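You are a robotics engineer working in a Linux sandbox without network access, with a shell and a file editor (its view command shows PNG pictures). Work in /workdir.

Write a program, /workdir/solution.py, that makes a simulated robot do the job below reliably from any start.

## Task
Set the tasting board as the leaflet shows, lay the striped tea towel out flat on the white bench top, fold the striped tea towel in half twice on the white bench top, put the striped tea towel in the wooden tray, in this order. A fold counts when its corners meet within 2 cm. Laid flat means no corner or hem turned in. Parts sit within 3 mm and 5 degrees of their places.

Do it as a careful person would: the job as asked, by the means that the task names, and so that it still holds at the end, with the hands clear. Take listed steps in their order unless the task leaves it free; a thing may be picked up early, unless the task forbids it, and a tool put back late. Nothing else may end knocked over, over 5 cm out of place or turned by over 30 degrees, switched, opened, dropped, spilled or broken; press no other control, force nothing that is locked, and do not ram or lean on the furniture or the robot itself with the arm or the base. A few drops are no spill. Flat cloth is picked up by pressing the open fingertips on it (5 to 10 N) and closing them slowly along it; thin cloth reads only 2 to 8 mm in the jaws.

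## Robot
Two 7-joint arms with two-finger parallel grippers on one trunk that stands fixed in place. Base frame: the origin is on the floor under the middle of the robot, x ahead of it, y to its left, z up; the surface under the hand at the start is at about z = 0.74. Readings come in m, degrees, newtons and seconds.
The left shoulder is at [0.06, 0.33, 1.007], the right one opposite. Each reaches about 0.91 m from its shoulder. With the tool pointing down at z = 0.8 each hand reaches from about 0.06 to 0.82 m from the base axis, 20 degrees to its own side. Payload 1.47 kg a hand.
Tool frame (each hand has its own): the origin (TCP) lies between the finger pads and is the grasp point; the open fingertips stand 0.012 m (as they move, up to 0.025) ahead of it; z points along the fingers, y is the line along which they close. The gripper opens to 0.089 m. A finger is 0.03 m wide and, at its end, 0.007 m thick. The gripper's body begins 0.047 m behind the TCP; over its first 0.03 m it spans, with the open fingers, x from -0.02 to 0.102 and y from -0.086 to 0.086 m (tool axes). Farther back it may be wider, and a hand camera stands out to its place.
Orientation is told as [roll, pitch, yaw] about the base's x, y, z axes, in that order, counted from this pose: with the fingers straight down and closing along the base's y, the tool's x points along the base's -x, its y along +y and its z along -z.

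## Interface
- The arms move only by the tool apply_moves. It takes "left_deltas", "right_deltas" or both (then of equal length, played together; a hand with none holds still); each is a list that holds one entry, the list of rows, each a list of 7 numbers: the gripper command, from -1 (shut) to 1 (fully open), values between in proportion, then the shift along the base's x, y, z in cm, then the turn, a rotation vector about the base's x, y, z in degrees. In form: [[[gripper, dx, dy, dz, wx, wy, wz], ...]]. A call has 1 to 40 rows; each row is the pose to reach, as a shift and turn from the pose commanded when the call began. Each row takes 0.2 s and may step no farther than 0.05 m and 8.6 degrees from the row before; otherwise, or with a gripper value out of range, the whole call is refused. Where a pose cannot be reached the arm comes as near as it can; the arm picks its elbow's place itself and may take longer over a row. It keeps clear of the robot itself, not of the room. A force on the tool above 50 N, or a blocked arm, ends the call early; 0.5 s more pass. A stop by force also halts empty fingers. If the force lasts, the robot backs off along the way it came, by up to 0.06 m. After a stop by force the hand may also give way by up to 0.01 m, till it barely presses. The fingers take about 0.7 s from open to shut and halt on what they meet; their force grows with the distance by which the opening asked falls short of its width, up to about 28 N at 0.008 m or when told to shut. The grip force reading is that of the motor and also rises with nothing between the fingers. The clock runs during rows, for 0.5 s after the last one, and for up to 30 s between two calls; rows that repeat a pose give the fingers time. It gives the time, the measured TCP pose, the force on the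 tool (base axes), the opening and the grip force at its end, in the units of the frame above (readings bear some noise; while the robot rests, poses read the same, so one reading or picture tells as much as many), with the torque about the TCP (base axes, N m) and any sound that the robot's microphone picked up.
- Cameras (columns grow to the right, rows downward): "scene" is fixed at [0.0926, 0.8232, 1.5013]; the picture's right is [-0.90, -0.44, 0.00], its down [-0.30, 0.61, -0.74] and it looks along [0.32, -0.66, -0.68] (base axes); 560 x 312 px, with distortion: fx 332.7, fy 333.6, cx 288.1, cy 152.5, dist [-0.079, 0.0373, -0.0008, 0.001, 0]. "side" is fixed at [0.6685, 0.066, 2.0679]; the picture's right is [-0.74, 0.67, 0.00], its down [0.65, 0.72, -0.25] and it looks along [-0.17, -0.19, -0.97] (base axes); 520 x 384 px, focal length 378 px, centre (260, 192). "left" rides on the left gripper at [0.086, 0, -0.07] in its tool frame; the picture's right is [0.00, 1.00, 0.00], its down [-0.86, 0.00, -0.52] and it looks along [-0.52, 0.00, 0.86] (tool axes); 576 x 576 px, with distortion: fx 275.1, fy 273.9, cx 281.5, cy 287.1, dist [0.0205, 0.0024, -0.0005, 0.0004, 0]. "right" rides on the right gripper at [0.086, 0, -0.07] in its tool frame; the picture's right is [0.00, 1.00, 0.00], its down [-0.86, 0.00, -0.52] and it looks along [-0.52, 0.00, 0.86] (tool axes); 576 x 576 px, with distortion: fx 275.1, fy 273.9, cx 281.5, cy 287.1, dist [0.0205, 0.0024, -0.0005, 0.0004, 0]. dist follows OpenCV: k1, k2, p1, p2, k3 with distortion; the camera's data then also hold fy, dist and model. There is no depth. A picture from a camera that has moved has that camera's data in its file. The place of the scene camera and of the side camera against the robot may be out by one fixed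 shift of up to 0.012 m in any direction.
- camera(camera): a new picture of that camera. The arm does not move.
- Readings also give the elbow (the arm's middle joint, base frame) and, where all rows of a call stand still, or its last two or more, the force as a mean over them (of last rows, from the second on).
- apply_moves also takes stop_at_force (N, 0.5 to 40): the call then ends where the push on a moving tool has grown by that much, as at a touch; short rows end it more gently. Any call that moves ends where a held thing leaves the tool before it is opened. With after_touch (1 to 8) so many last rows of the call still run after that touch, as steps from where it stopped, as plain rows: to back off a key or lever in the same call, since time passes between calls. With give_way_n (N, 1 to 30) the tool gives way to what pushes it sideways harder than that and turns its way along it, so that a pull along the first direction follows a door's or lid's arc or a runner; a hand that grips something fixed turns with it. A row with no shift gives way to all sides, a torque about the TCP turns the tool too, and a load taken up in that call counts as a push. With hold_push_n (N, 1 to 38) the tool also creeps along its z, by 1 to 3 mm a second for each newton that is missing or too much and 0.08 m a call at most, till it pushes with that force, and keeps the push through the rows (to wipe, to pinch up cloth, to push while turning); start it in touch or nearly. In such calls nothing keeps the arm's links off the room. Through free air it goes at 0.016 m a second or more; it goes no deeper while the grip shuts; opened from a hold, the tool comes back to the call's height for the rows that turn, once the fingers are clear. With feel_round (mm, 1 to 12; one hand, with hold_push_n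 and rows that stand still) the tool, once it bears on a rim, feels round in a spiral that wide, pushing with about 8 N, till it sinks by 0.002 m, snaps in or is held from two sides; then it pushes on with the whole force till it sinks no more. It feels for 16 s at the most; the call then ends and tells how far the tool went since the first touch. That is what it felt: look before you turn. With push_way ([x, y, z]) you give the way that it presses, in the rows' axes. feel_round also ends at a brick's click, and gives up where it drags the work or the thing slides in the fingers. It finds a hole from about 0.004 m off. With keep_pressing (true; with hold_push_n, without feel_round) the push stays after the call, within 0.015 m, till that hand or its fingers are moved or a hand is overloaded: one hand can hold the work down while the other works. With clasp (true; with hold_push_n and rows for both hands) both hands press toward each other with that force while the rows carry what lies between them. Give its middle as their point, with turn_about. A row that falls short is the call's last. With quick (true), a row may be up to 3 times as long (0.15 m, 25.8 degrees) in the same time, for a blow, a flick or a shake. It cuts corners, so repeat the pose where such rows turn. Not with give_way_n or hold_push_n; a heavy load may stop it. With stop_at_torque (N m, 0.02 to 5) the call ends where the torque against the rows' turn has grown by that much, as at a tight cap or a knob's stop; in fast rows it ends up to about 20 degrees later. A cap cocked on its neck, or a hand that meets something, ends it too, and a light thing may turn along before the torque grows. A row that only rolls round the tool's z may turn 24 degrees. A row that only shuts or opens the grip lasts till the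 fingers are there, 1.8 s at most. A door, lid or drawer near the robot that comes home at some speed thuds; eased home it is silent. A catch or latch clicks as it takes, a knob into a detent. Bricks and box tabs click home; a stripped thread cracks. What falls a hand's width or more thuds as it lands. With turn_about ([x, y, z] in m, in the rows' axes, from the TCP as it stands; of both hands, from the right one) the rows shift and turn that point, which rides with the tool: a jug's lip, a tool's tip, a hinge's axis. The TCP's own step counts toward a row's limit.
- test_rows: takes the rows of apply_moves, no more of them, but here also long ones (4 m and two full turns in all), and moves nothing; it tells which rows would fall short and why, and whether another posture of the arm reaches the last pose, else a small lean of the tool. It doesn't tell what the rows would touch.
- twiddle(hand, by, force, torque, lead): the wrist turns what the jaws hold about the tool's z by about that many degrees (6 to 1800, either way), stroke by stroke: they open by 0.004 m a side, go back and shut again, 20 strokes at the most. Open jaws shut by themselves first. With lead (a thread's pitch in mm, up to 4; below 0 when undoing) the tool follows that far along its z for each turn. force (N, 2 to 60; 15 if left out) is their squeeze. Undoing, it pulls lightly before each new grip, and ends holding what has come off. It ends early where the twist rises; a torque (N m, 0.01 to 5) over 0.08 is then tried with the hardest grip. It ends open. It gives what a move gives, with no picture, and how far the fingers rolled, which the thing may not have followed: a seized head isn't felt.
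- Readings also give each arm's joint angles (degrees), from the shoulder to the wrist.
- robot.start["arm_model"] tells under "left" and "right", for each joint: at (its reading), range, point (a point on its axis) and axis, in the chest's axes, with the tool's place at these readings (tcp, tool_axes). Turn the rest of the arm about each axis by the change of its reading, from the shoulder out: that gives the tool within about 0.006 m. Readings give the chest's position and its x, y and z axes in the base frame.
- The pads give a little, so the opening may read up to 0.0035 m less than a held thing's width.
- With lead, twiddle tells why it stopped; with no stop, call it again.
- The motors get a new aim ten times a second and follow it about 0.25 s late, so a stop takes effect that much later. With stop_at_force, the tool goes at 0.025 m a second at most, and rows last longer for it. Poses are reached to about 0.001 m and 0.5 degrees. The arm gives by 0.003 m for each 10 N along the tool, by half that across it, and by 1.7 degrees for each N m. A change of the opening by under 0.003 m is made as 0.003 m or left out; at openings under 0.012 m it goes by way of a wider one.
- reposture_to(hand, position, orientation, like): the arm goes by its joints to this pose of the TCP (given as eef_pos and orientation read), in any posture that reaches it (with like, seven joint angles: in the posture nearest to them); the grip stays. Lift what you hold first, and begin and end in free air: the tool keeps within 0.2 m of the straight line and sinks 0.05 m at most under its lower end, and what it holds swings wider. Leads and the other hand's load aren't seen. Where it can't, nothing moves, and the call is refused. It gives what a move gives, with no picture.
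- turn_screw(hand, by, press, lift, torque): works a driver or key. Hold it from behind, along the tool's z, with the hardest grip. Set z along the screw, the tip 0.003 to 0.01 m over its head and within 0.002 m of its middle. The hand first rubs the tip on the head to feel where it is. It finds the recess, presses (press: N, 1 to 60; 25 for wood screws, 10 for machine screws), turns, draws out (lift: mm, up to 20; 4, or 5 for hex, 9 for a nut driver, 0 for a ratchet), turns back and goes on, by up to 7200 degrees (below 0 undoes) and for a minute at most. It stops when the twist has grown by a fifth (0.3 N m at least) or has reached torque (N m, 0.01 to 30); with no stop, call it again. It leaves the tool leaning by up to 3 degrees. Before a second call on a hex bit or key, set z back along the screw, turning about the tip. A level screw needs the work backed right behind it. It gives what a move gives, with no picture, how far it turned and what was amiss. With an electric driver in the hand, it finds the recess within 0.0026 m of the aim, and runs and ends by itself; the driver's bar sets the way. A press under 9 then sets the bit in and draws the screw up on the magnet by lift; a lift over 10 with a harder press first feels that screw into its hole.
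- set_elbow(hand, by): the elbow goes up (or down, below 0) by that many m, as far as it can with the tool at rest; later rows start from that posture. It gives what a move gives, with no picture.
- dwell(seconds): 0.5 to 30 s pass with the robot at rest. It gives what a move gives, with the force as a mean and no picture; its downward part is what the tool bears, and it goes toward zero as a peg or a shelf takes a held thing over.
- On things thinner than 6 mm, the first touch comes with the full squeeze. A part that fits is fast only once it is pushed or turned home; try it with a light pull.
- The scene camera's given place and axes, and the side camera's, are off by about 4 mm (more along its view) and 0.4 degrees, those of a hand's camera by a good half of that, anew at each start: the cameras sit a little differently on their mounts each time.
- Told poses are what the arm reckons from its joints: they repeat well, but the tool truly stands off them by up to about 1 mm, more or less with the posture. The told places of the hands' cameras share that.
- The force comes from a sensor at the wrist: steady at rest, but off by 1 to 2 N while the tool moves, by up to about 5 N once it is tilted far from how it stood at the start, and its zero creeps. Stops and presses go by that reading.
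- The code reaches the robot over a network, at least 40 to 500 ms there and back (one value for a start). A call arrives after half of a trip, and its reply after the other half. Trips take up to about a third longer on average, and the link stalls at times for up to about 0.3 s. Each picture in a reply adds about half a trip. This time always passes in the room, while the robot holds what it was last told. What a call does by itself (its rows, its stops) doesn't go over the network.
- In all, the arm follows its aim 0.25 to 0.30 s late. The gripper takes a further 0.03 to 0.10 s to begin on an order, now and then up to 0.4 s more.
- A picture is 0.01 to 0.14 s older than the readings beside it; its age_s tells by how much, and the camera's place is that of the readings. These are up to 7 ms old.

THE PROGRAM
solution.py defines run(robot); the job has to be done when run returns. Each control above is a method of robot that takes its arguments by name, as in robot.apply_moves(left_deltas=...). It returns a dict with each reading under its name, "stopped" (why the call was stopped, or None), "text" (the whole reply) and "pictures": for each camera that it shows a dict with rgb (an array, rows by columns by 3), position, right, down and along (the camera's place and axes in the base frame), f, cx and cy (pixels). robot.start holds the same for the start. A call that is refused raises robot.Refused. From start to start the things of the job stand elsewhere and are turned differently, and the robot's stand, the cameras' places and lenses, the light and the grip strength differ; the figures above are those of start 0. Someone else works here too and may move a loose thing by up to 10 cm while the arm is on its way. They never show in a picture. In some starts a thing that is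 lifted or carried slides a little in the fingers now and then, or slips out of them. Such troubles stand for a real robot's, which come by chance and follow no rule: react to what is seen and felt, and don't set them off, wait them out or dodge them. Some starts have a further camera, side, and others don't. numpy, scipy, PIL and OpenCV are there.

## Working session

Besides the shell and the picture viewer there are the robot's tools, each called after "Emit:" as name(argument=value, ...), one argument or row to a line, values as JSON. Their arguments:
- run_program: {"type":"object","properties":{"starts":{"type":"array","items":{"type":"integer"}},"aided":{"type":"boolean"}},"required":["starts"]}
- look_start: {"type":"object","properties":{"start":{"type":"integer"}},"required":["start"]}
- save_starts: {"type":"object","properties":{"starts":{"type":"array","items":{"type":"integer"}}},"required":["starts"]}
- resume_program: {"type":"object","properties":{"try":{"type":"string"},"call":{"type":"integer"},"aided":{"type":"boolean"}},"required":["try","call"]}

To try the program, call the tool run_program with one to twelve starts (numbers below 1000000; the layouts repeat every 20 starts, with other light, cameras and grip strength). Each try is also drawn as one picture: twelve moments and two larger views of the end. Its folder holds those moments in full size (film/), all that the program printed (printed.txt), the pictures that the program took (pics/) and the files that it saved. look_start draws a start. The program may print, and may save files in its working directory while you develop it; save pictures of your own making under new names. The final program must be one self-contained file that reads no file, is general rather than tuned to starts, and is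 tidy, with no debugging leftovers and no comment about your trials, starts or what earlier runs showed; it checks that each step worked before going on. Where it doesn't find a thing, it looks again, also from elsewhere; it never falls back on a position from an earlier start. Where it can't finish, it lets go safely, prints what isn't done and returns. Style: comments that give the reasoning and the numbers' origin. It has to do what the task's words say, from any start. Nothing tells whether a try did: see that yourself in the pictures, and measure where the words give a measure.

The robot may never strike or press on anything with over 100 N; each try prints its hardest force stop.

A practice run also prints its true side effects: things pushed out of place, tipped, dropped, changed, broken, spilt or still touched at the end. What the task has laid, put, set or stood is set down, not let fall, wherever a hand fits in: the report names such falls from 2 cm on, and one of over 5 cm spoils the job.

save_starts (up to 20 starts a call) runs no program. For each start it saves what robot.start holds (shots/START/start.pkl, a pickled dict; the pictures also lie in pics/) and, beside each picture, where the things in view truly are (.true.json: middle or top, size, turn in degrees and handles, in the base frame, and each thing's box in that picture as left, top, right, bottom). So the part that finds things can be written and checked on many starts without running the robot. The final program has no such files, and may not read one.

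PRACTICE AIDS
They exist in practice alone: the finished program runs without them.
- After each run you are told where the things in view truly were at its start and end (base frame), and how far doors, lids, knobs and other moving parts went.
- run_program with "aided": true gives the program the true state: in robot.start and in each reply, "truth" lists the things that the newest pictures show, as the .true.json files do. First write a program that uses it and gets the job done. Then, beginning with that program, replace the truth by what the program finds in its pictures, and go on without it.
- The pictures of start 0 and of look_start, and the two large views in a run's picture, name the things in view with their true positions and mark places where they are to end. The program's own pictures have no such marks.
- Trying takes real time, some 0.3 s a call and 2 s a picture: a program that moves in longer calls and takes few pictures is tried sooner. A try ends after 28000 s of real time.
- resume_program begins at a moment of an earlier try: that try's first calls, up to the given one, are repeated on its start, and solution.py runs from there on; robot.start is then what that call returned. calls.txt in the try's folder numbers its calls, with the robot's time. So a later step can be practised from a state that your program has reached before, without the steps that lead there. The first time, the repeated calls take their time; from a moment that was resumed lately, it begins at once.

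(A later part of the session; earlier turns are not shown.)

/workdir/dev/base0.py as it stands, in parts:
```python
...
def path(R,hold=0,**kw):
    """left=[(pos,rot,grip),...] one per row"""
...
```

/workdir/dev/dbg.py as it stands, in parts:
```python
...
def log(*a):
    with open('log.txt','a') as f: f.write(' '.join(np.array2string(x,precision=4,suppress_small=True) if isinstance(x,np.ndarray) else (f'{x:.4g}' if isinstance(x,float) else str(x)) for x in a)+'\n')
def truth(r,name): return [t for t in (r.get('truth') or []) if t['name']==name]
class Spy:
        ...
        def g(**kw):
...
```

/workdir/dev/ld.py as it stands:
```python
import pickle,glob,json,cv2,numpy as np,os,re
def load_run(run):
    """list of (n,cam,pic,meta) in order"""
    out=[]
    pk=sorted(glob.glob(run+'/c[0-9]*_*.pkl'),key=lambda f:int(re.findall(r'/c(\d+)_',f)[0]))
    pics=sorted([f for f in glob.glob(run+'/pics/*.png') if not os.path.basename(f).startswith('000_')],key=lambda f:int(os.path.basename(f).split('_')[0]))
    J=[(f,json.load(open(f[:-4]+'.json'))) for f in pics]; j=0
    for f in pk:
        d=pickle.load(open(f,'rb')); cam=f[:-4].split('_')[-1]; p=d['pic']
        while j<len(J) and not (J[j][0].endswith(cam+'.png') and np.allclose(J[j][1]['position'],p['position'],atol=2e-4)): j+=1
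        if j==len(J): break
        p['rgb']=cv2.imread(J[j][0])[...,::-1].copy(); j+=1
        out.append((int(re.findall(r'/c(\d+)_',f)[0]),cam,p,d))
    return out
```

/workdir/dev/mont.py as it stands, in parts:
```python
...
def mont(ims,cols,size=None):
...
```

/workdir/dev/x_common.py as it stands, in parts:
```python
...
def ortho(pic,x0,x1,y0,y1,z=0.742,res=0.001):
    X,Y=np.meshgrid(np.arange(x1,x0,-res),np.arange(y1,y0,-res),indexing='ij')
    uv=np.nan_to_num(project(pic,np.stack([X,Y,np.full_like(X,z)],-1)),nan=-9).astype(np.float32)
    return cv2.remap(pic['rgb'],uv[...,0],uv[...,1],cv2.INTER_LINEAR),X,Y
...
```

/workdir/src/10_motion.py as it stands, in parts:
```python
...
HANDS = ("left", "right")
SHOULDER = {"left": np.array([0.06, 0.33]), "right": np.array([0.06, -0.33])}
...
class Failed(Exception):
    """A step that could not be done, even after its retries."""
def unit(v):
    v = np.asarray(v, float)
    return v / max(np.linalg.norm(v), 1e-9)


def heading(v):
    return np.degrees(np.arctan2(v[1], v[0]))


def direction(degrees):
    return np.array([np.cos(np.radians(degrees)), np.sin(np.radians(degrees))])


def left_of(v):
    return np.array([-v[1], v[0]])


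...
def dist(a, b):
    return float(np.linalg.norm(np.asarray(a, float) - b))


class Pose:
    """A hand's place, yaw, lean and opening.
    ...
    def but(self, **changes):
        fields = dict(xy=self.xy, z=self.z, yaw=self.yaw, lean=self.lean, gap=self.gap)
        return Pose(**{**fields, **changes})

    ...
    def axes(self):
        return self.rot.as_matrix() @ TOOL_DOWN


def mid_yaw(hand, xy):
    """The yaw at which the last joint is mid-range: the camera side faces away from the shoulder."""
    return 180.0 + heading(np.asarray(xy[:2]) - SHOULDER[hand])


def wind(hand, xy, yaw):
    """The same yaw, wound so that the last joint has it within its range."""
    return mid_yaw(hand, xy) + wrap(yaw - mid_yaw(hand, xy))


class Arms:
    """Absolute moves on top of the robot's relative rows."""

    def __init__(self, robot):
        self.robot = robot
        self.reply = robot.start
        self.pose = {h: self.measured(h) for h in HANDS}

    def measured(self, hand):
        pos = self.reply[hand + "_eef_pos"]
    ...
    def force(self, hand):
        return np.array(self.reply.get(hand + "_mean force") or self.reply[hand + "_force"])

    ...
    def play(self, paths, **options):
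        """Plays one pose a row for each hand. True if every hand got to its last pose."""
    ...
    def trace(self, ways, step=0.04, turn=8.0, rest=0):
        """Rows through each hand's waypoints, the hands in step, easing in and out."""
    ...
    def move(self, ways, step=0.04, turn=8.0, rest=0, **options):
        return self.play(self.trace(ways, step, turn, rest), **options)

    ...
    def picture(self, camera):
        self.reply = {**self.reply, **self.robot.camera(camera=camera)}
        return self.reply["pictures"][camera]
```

View /workdir/v/a.jpg

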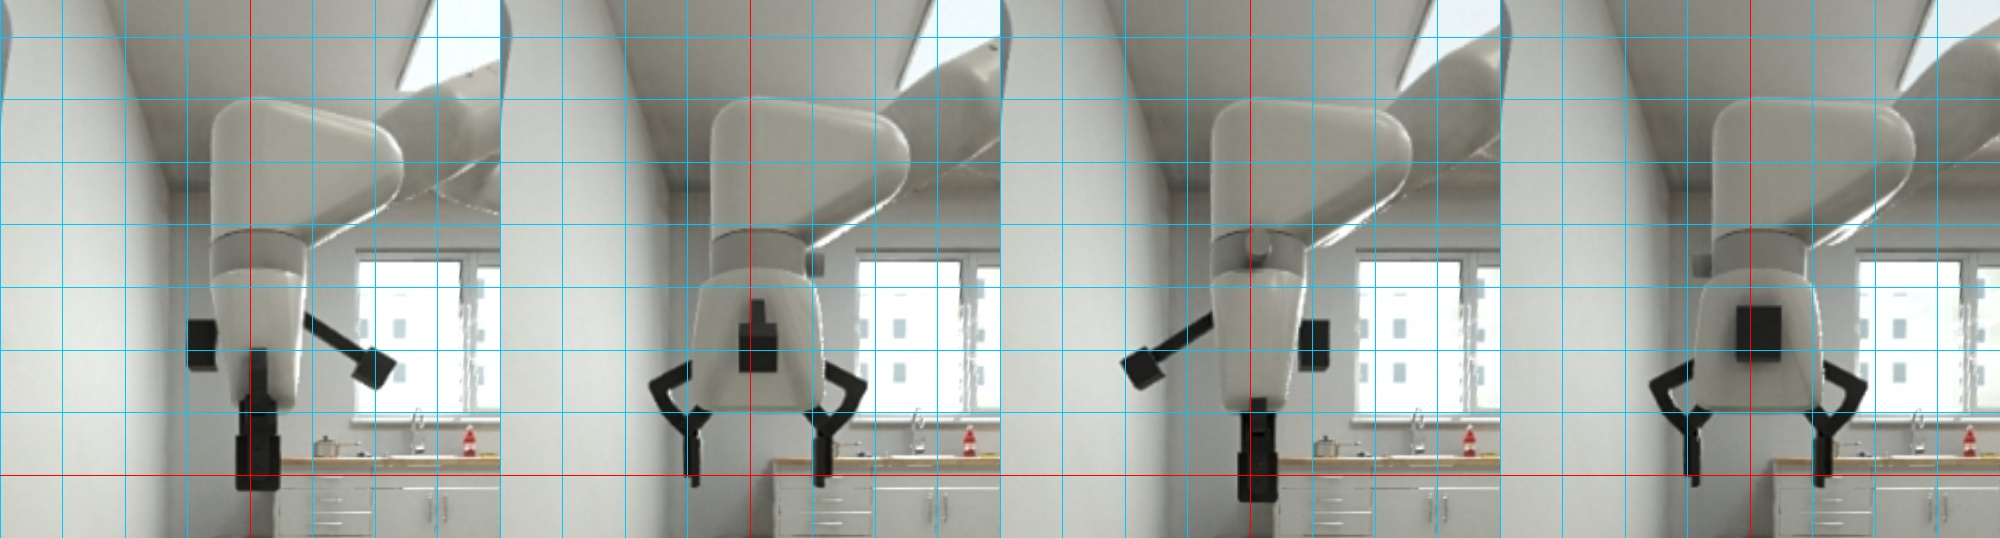

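```bash
cd /workdir; python3 - <<'E'
import sys; sys.path.insert(0,'/workdir/dev')
from ld import *; from mont import mont
exec(open('/workdir/dev/x_common.py').read().split('def blue')[0])
L=[l for l in load_run('/workdir/runs/005_start2') if l[1]=='right']
p=L[-1][2]
o,X,Y=ortho(p,0.33,0.72,-0.32,0.10,0.742,0.0005)
L5=[l for l in load_run('/workdir/runs/005_start5') if l[1]=='right']
o2,_,_=ortho(L5[2][2],0.40,0.79,-0.28,0.14,0.742,0.0005)
f=o.astype(float); w=np.median(f.reshape(-1,3)[(f[...,0]>f[...,2]*0.9).ravel()],0); n=f/w; b=(n[...,2]-n[...,0])/(n[...,2]+n[...,0])
for col in (200,300,450):
    m=b[:,col]>0.28; e=np.nonzero(np.diff(m.astype(int)))[0]; print(np.diff(e)/2, (e[-1]-e[0])/2)
for row in (330,480,560):
    m=b[row]>0.28; e=np.nonzero(np.diff(m.astype(int)))[0]; print((e[-1]-e[0])/2)
cv2.imwrite('/workdir/v/a.jpg',mont([o[...,::-1],o2[...,::-1]],2))
E
```

```text
[23.5 14.5 23.5 14.  22.5 12.  25.5 10.5 26.  13.5 25.  13.  26.  14.
 16. ] 279.5
[25.5 14.5 16.  15.5 27.5 14.  24.  11.5 25.5 14.  24.5 13.  26.  14.
 16. ] 281.5
[26.  14.  16.5 16.  26.5 14.  25.5 13.5 23.5 14.  24.5 13.  24.5 13.5
 15.5] 280.5
302.5
322.0
321.5
```

View /workdir/v/a.jpg

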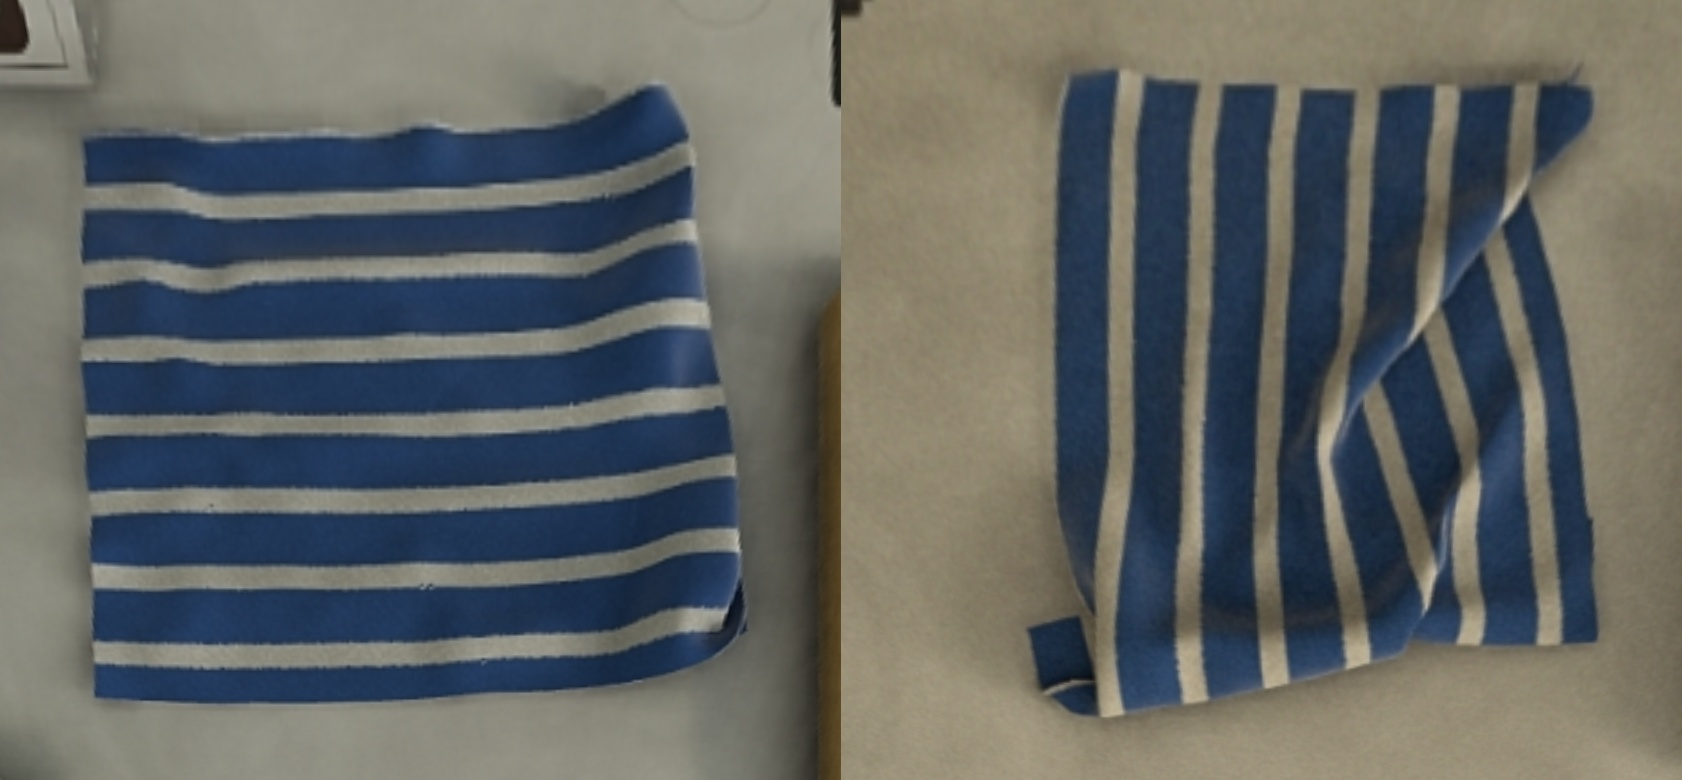

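```bash
cd /workdir; cat > src/20_camera.py <<'E'


# ---------------------------------------------------------------------------- pictures

def project(pic, points):
    """Pixels of base-frame points (OpenCV's lens model); NaN behind the camera."""
    d = np.asarray(points, float) - pic["position"]
    depth = d @ pic["along"]
    depth = np.where(depth > 1e-3, depth, np.nan)
    x, y = (d @ pic["right"]) / depth, (d @ pic["down"]) / depth
    if pic.get("dist") is not None:
        k1, k2, p1, p2, k3 = pic["dist"]
        r2 = x * x + y * y
        gain = 1 + r2 * (k1 + r2 * (k2 + r2 * k3))
        x, y = (x * gain + 2 * p1 * x * y + p2 * (r2 + 2 * x * x),
                y * gain + p1 * (r2 + 2 * y * y) + 2 * p2 * x * y)
    return np.stack([pic["cx"] + pic["f"] * x, pic["cy"] + pic.get("fy", pic["f"]) * y], -1)


def unobstructed(uv):
    """Pixels of a hand camera that the open fingers and the gripper's body leave free."""
    u, v = uv[..., 0], uv[..., 1]
    return (u > 1) & (u < 574) & (v > 1) & ((v < 330) | ((u > 192) & (u < 374) & (v < 495)))


class Plan:
    """A hand camera's picture redrawn as seen from straight above, true to scale at height z.

    Rows run along x and columns along y.
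    """

    def __init__(self, pic, low, high, z, cell=0.001):
        self.low, self.cell = np.array(low, float), cell
        xs, ys = (np.arange(a, b, cell) for a, b in zip(low, high))
        self.xy = np.stack(np.meshgrid(xs, ys, indexing="ij"), -1)
        uv = project(pic, np.dstack([self.xy, np.full(self.xy.shape[:2], z)]))
        uv = np.nan_to_num(uv, nan=-9.0).astype(np.float32)
        self.seen = unobstructed(uv)
        self.rgb = cv2.remap(pic["rgb"].astype(np.float32), uv[..., 0], uv[..., 1],
                             cv2.INTER_LINEAR, borderMode=cv2.BORDER_REPLICATE)

    def sample(self, image, xy):
        """The image's values at base-frame places, from the nearest cell."""
        index = np.rint((np.asarray(xy) - self.low) / self.cell).astype(int)
        return image[np.clip(index[..., 0], 0, image.shape[0] - 1),
                     np.clip(index[..., 1], 0, image.shape[1] - 1)]

    def disc(self, diameter):
        size = 2 * int(diameter / self.cell / 2) + 1
        return cv2.getStructuringElement(cv2.MORPH_ELLIPSE, (size, size))

    def closed(self, mask, diameter):
        return cv2.morphologyEx(mask.astype(np.uint8), cv2.MORPH_CLOSE, self.disc(diameter)) > 0

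    def opened(self, mask, diameter):
        return cv2.morphologyEx(mask.astype(np.uint8), cv2.MORPH_OPEN, self.disc(diameter)) > 0

    def outlines(self, mask):
        """Each blob's outline in base-frame metres, the largest blob first."""
        found, _ = cv2.findContours(mask.astype(np.uint8), cv2.RETR_EXTERNAL, cv2.CHAIN_APPROX_NONE)
        found = sorted(found, key=cv2.contourArea, reverse=True)
        return [self.low + self.cell * c[:, 0, ::-1] for c in found]

    def filled(self, outline):
        mask = np.zeros(self.seen.shape, np.uint8)
        cells = np.rint((outline - self.low) / self.cell).astype(np.int32)[:, ::-1]
        return cv2.fillPoly(mask, [np.ascontiguousarray(cells)], 1) > 0

    def balanced(self):
        """The colours divided by the bench top's, which takes out the light and the colour cast.

        The top is the commonest bright, nearly grey thing in any view of the bench.
        """
        pixels = self.rgb[self.seen][::7] + 1.0
        bright = pixels[pixels.sum(1) >= np.percentile(pixels.sum(1), 60)]
        tint = bright[:, 2] / bright[:, 0]
        grey = bright[(tint > 0.6) & (tint < 1.25)]
        return (self.rgb + 1.0) / np.median(grey if len(grey) > 20 else bright, axis=0)


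def area_of(outline):
    return cv2.contourArea(outline.astype(np.float32))
E
cat > src/50_towel_see.py <<'E'


# ---------------------------------------------------------------------------- seeing the towel

# The towel, measured lying flat: the stripes run along its length; each edge band is blue.
TOWEL_LENGTH, TOWEL_WIDTH = 0.33, 0.282
STRIPE_PERIOD, WHITE_STRIPE, EDGE_BANDS = 0.038, 0.0125, (0.026, 0.016)


class Tip:
    """A point that sticks out of the towel's outline.

    match is near 1 where the stripes round it are those of a corner lying open.
    """

    def __init__(self, xy, inward, match, along=None, band=None):
        self.xy, self.inward, self.match, self.along, self.band = xy, inward, match, along, band


class TowelView:
    """The towel's blue stripes and outline in a plan of the bench."""

    def __init__(self, plan):
        self.plan = plan
        colour = plan.balanced()
        # Lit folds still have twice as much blue as red; the bluest shadows have 1.3 times.
        blue = (colour[..., 2] > 1.6 * colour[..., 0]) & (colour[..., 2] > 0.25) & plan.seen
        blue = plan.opened(blue, 0.003)
        blobs = plan.outlines(plan.closed(blue, 0.021))   # bridges the white stripes
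        self.found = bool(blobs) and area_of(blobs[0]) > 0.002
        if self.found:
            self.outline = blobs[0]
            self.mask = plan.filled(self.outline)
            self.blue = blue & self.mask
            self.area = area_of(self.outline)
            self.centre = plan.xy[self.mask].mean(0)
            hidden = np.pad(~plan.seen[1:-1, 1:-1], 1, constant_values=True)
            self.whole = not (cv2.dilate(hidden.astype(np.uint8), plan.disc(0.007))[self.mask]).any()

    def tips(self):
        """The outline's convex points, each tried against the pattern of a corner."""
        line, reach = self.outline, int(0.016 / self.plan.cell)
        chord = (np.roll(line, reach, 0) + np.roll(line, -reach, 0)) / 2
        jut = np.linalg.norm(chord - line, axis=1) * self.plan.sample(self.mask, chord)
        tips = []
        for i in np.argsort(-jut):
            if jut[i] < 0.004:
                break
            if all(dist(line[i], t.xy) > 0.018 for t in tips):
                tips.append(self._as_corner(line[i], unit(chord[i] - line[i])))
        return tips

    def _as_corner(self, xy, inward):
        # A patch of 45 by 62 mm from the corner on takes in the edge band, the first white
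        # stripe and part of the next blue one; a 10 mm margin round it has to be bare bench.
        u, v = (a.ravel() for a in np.meshgrid(np.arange(-0.0085, 0.045, 0.003),
                                               np.arange(-0.0085, 0.062, 0.003)))
        shifts = np.stack(np.meshgrid(*[np.arange(-0.004, 0.0041, 0.002)] * 2), -1).reshape(-1, 2)
        best = Tip(xy, inward, 0.0)
        for band in EDGE_BANDS:
            inside = (u > 0) & (v > 0)
            stripe = inside & ((v < band) | ((v - band) % STRIPE_PERIOD > WHITE_STRIPE))
            parts = (stripe, inside & ~stripe, (u < 0) & (v > 0), v < 0)
            for side in (1, -1):
                for turn in np.arange(-28.0, 29.0, 4.0):
                    along = direction(heading(inward) - 45 * side + turn)
                    across = side * left_of(along)
                    patch = np.outer(u, along) + np.outer(v, across)
                    right = self.plan.sample(self.blue, xy + shifts[:, None] + patch) == stripe
                    score = np.prod([right[:, part].mean(1) for part in parts], axis=0)
                    k = np.argmax(score)
                    if score[k] > best.match:
                        best = Tip(xy + shifts[k], unit(along + across), score[k], along, band)
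        return best if best.match > 0.5 else Tip(xy, inward, best.match)
E
cat > dev/draw.py <<'E'
def draw_view(V,tips=(),C=None,extra=()):
    P=V.plan; o=np.clip(P.rgb,0,255).astype(np.uint8)[...,::-1].copy(); o[~P.seen]//=2
    o=np.ascontiguousarray(o[::-1,::-1]); H,W=o.shape[:2]
    px=lambda q:(int(W-1-(q[1]-P.low[1])/P.cell),int(H-1-(q[0]-P.low[0])/P.cell))
    if V.found: cv2.polylines(o,[np.array([px(q) for q in V.outline[::3]])],True,(0,255,255),1)
    for t in tips:
        cv2.line(o,px(t.xy),px(t.xy+0.015*t.inward),(0,255,0),1); cv2.putText(o,f'{100*t.match:.0f}',px(t.xy-0.016*t.inward+[-.004,.008]),0,0.42,(0,110,0) if t.match<0.7 else (200,0,200),1)
    if C is not None:
        for k,c in enumerate(C): cv2.circle(o,px(c),3,(0,0,255),-1); cv2.putText(o,str(k),px(c),0,0.5,(0,0,255))
    for q in extra: cv2.circle(o,px(q),10,(255,255,255),2)
    return o
E
cat > dev/t_tips.py <<'E'
import sys,time; sys.path.insert(0,'/workdir/dev')
from ld import *; from mont import mont
for f in ('src/10_motion.py','src/20_camera.py','src/50_towel_see.py','dev/draw.py'): exec(open('/workdir/'+f).read())
ims=[]
for run in sorted(glob.glob('/workdir/runs/005_start[251]*')):
    for n,cam,p,d in load_run(run):
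        if cam!='right': continue
        T={t['name']:t for t in d['truth']}; C=np.array(T['striped tea towel']['own_corners']); bx,by=T['white bench top']['top'][:2]
        t0=time.time();V=TowelView(Plan(p,(bx-0.3,by-0.25),(bx+0.15,by+0.2),0.743)); tips=V.tips(); print(len(tips),round(time.time()-t0,2),V.whole,end=' | ')
        ims.append(draw_view(V,tips,C))
cv2.imwrite('/workdir/v/a.jpg',mont(ims[1:],5,(390,390)))
E
python3 dev/t_tips.py
```

```text
16 0.3 True | 10 0.2 False | 15 0.27 True | 19 0.34 True | 13 0.24 True | 14 0.26 True | 12 0.22 False | 10 0.2 False | 20 0.36 True | 16 0.28 True | 14 0.25 True | 13 0.24 False | 18 0.32 True | 12 0.22 True | 12 0.22 True | 
```

View /workdir/v/a.jpg

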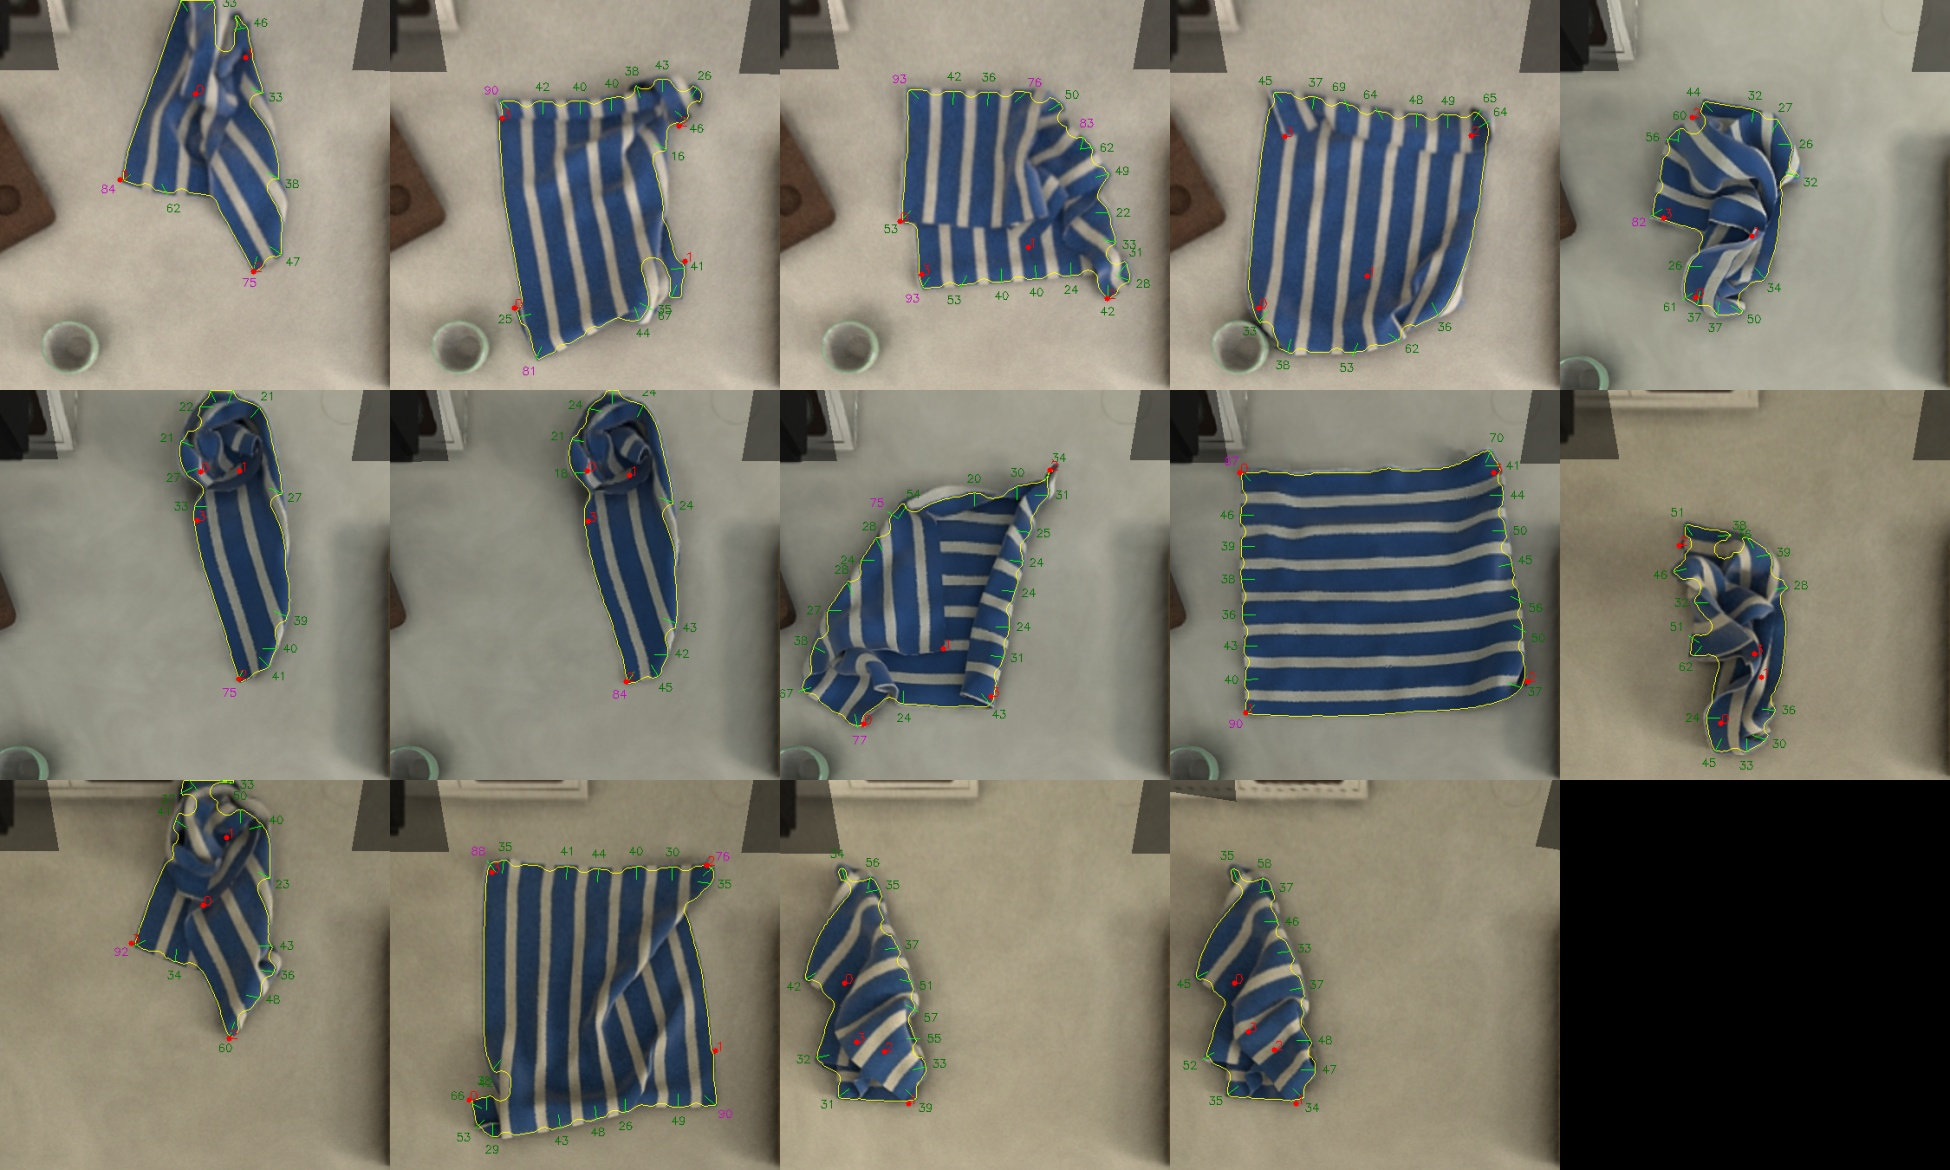

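```bash
cd /workdir; python3 - <<'E'
s=open('src/50_towel_see.py').read()
s=s.replace("int(0.016 / self.plan.cell)","int(0.024 / self.plan.cell)").replace("if jut[i] < 0.004:","if jut[i] < 0.0075:").replace("plan.closed(blue, 0.021)","plan.closed(blue, 0.031)").replace("> 0.018 for t in tips","> 0.022 for t in tips")
open('src/50_towel_see.py','w').write(s)
s=open('src/10_motion.py').read()
s=s.replace('''class Arms:
''','''def hand_balls(hand, pose):
    """Balls (x, y, z, radius) that cover a hand, its wrist and the near part of its forearm."""
    jaw = pose.gap / 2
    # In tool axes, from the gripper's data and from side views of one hand by the other.
    balls = [(0.093, 0, -0.085, 0.022), (0.06, 0, -0.11, 0.014),      # camera and stalk
             (-0.04, 0, -0.105, 0.026),                               # box on the back
             (0, 0, -0.18, 0.045), (0, 0, -0.25, 0.055)]              # wrist
    for side in (1, -1):
        balls += [(0, side * (jaw + 0.005), 0.003, 0.018), (0, side * (jaw + 0.012), -0.035, 0.02),
                  (0, side * (jaw + 0.027), -0.07, 0.018),            # finger and knuckle
                  (0, side * 0.028, -0.076, 0.03), (0, side * 0.018, -0.13, 0.04)]   # body
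    balls = np.array(balls)
    balls[:, :3] = pose.pos + balls[:, :3] @ pose.axes.T
    # The forearm comes from the shoulder's side and passes the wrist on its right.
    back = np.append(unit(SHOULDER[hand] - balls[4, :2]), 0.0)
    right, up = np.append(left_of(back), 0.0), np.array([0.0, 0.0, 1.0])
    arm = [balls[4, :3] + b * back + r * right + u * up
           for b, r, u in ((0.076, 0, 0), (0.076, 0.05, 0), (0.16, 0.04, 0.04), (0.24, 0, 0.07))]
    return np.vstack([balls, np.column_stack([arm, np.full(len(arm), 0.052)])])


def room_between(left, right):
    """The narrowest gap between the two hands at these poses."""
    a, b = hand_balls("left", left), hand_balls("right", right)
    return (np.linalg.norm(a[:, None, :3] - b[:, :3], axis=2) - a[:, None, 3] - b[:, 3]).min()


def stretch(hand, pose):
    """How far the wrist's bend is from the shoulder; 0.645 m at most for a straight arm."""
    wrist = pose.pos - 0.247 * pose.axes[:, 2]
    return np.linalg.norm(wrist - np.append(SHOULDER[hand], 1.007)) - 0.076


class Arms:
''')
open('src/10_motion.py','w').write(s)
E
cat > dev/x3.py <<'E'
LOGT=True
BENCH=0.74
def fit_reach(h,p):
    for k in range(0,41,2):
        q=p.but(lean=p.lean+k*unit(p.xy-SHOULDER[h]))
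        if stretch(h,q)<0.622: return q
    return q
class X:
    def __init__(s,robot):
        s.A=Arms(Spy(robot)); s.k=0
        s.bx,s.by=truth(robot.start,'white bench top')[0]['top'][:2]
        s.edge=s.bx-0.34
        s.rng=np.random.default_rng(int(robot.start['pictures']['left']['rgb'].sum())%9973)
    def corners(s): return np.array(truth({'truth':s.A.robot.truth},'striped tea towel')[0]['own_corners'])
    def go(s,ways,**kw):
        A=s.A
        P=A.trace(ways,step=0.04)
        n=len(next(iter(P.values()))); m=min(room_between(*[P[h][i] if h in P else A.pose[h] for h in HANDS]) for i in range(n))
        if m<0.005: log('!!! ROOM',m)
        if m<-0.01: raise Failed('room')
        return A.move(ways,**kw)
    def look(s,z=0.743):
        A=s.A; bx,by=s.bx,s.by
        s.go({h:fit_reach(h,A.pose[h].but(z=max(A.pose[h].z,0.86))) for h in HANDS})
        s.go({'left':Pose([0.36,0.33],1.0,270)}) if s.k==0 else None
        s.go({'right':Pose([s.edge+0.22,by-0.09],1.1,90),'left':Pose([0.36,0.33],1.0,270)},rest=1,step=0.048)
        p=A.picture('right'); V=TowelView(Plan(p,(s.edge-0.01,by-0.26),(s.edge+0.49,by+0.22),z)); V.T=V.tips()
        s.V=V; s.k+=1; s.C=s.corners(); s.save()
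        return V
    def save(s,extra=(),txt=''):
        o=draw_view(s.V,s.V.T,s.C,extra); cv2.putText(o,txt,(3,490),0,0.5,(0,0,0)); cv2.imwrite(f'o{s.k}.png',o)
    def pinch(s,G,push=6):
        A=s.A
        ok=s.go({h:p.but(z=0.772) for h,p in G.items()})
        s.go({h:p.but(z=0.762) for h,p in G.items()},step=0.01,rest=2)
        dz={h:np.clip((A.force(h)[2]-push)*0.0003,-0.003,0.004) for h in G}
        A.play({h:[A.pose[h].but(z=A.pose[h].z+dz[h])]+[A.pose[h].but(z=A.pose[h].z+dz[h]+0.0005,gap=g) for g in (p.gap/2,0,0)] for h,p in G.items()})
    def drag1(s,e):
        A=s.A; by=s.by
        p=Pose(e,0.86,90 if s.k>1 else 20,gap=0.07)
        p=p.but(yaw=max(p.yaw,mid_yaw('right',e)-160))
        s.go({'right':[p,p.but(z=0.77)]}); A.play({'right':[p.but(z=0.77,gap=0)]*2})
        p=p.but(gap=0,yaw=90)
        s.go({'right':[p.but(z=0.9),p.but(xy=[s.edge+0.04,by-0.04],z=1.16)]},rest=2)
        s.go({'right':[p.but(xy=[s.edge+0.05,by-0.04],z=1.11),fit_reach('right',p.but(xy=[s.edge+0.38,by-0.05],z=0.83)),fit_reach('right',p.but(xy=[s.edge+0.41,by-0.05],z=0.79))]},step=0.035)
        A.play({'right':[A.pose['right'].but(gap=0.06)]})
    def plan(s,V,depth,side,gap):
        best=None
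        for a in V.T:
            for b in V.T:
                d=dist(a.xy,b.xy); u=unit(a.xy-b.xy)
                if not 0.10<d<0.35 or u[1]<0.3: continue
                sc=sum(np.clip((t.match-0.4)/0.4,0,1)-2.5*(t.xy[0]-V.centre[0]) for t in (a,b))+3*min(d,0.3)
                if best and sc<best[0]: continue
                def spot(t,o):
                    n=left_of(u)*np.sign(left_of(u)@t.inward)
                    if t.inward@o>0.35 and t.inward@n>0.35: return t.xy+side*o+depth*n
                    return t.xy+0.017*t.inward
                pa,pb=spot(a,-u),spot(b,u)
                for ln in (0,8,16,24):
                    G={'left':Pose(pa,0.765,wind('left',pa,heading(u)+180),-u*ln,gap),'right':Pose(pb,0.765,wind('right',pb,heading(u)),u*ln,gap)}
                    if max(abs(G[h].yaw-mid_yaw(h,G[h].xy)) for h in HANDS)>172: break
                    if max(stretch(h,G[h]) for h in HANDS)>0.63: break
                    if room_between(G['left'],G['right'])>0.02: best=(sc,G,ln); break
        return best
    def two(s,G,ln,var):
        A=s.A; by=s.by; u=unit(G['left'].xy-G['right'].xy); d=dist(G['left'].xy,G['right'].xy)
        out={'left':u,'right':-u}
        s.go({'right':fit_reach('right',G['right'].but(xy=G['right'].xy-0.05*u,z=0.9))},step=0.048)
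        s.go({'left':fit_reach('left',G['left'].but(xy=G['left'].xy+0.05*u,z=0.9))},step=0.048)
        s.go({h:G[h].but(z=0.81) for h in HANDS})
        s.pinch(G)
        c=np.array([s.edge+0.07,by-0.04])
        def P(x,z,d,gap=0,lean=0):
            l=np.clip(ln*(0.2-d)/max(0.2-d0,0.01),0,ln)
            return {'left':fit_reach('left',Pose([x,c[1]+d/2],z,270,(lean,-l),gap=gap)),'right':fit_reach('right',Pose([x,c[1]-d/2],z,90,(lean,l),gap=gap))}
        d0=d; H=P(c[0],1.15,d)
        s.go({h:[fit_reach(h,A.pose[h].but(z=0.83)),H[h]] for h in HANDS},step=0.035,rest=2)
        log('gaps',A.gap('left'),A.gap('right'))
        s.go(P(c[0],1.15,0.37),stop_at_force=3.0)
        d=dist(A.pose['left'].xy,A.pose['right'].xy)-0.002; log('span',d); s.span=d
        hang=0.265 if d>0.275 else 0.315
        top=0.765+hang
        e=s.edge
        if var['lay']=='edge' and e>0.28:
            W=[P(e-0.035,top+0.03,d),P(e-0.035,top-0.12,d),P(e+0.12,top-0.17,d),P(e+0.30,0.79,d),P(e+0.34,0.770,d)]
        elif var['lay']=='swing':
            W=[P(e+0.12,top+0.04,d),P(e,top+0.02,d),P(e+0.10,top-0.05,d),P(e+0.33,0.79,d),P(e+0.365,0.770,d)]
        else:
            W=[P(e,top+0.02,d),P(e+0.10,top-0.05,d),P(e+0.33,0.79,d),P(e+0.365,0.770,d)]
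        if var['lay']!='swing': s.go(W[0],rest=3); W=W[1:]
        s.go({h:[w[h] for w in W] for h in HANDS},step=0.048 if var['lay']=='swing' else 0.03)
        log('before release',s.corners())
        r=var['rel']; p=dict(A.pose)
        if r=='press':
            A.play({h:[p[h].but(z=0.765)]*2+[p[h].but(z=0.764,gap=0.02),p[h].but(z=0.7635,gap=0.04)] for h in HANDS})
        elif r=='brush':
            A.play({h:[p[h].but(gap=0.03)]+[fit_reach(h,p[h].but(z=0.768,gap=0.03,xy=p[h].xy+[k*0.012,0])) for k in (1,2,3,4)] for h in HANDS})
        else:
            A.play({h:[p[h].but(gap=0.05)] for h in HANDS})
def run(robot):
    x=X(robot); A=x.A; rng=x.rng
    V=x.look(0.755); pts=V.plan.xy[V.mask]
    x.drag1(pts[pts[:,0]<np.percentile(pts[:,0],0.5)+0.05].mean(0))
    for it in range(4):
        V=x.look()
        depth,gap=[(0.010,0.03),(0.015,0.04),(0.005,0.035),(0.02,0.03)][rng.integers(4)]
        var=dict(lay=['bench','edge','swing'][rng.integers(3)],rel=['press','brush','open'][rng.integers(3)])
        b=x.plan(V,depth,0.013,gap); log('=== it',it,var,depth,gap)
        if b is None:
            t=min(V.T,key=lambda t:t.xy[0]); x.save([t.xy],'one'); x.drag1(t.xy+0.015*t.inward); continue
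        x.span=0
        x.two(b[1],b[2],var)
        x.save([g.xy for g in b[1].values()],f"{var['lay']} {var['rel']} d{depth} g{gap} span {x.span:.3f}")
    x.look()
E
cat src/10_motion.py src/20_camera.py src/50_towel_see.py dev/dbg.py dev/draw.py dev/x3.py > solution.py; python3 - <<'E'
exec(open('/workdir/solution.py').read())
import sys; sys.path.insert(0,'/workdir/dev'); import kin
for z,p,r in ((0.765,0,0.72),(0.765,-20,0.62),(0.765,20,0.8),(1.05,0,0.64),(1.15,0,0.58),(1.15,30,0.74)):
    print(round(stretch('left',Pose([0.06+r,0.33],z,180,(p,0))),3),end=' ')
print(stretch('right',Pose([0.7439,-0.1107],0.8537,0)))
for d in (0.08,0.1,0.12,0.14,0.16,0.2):
    print(d,[[round(room_between(Pose([0.45,-0.1]+direction(a)*d/2,0.765,a+180,-direction(a)*l,0.04),Pose([0.45,-0.1]-direction(a)*d/2,0.765,a,direction(a)*l,0.04)),3).item() for l in (0,12,24)] for a in (30,90,150)])
E
```

```text
0.644 0.629 0.64 0.627 0.623 0.636 0.6482868147357096
0.08 [[-0.052, -0.007, 0.04], [-0.052, -0.007, 0.04], [-0.052, -0.007, 0.04]]
0.1 [[-0.042, 0.013, 0.06], [-0.032, 0.013, 0.06], [-0.032, 0.013, 0.06]]
0.12 [[-0.032, 0.033, 0.08], [-0.012, 0.033, 0.08], [-0.012, 0.033, 0.08]]
0.14 [[-0.019, 0.053, 0.1], [0.008, 0.053, 0.1], [0.006, 0.053, 0.1]]
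0.16 [[-0.004, 0.073, 0.12], [0.028, 0.073, 0.12], [0.022, 0.073, 0.12]]
0.2 [[0.029, 0.113, 0.16], [0.068, 0.113, 0.16], [0.056, 0.113, 0.16]]
```

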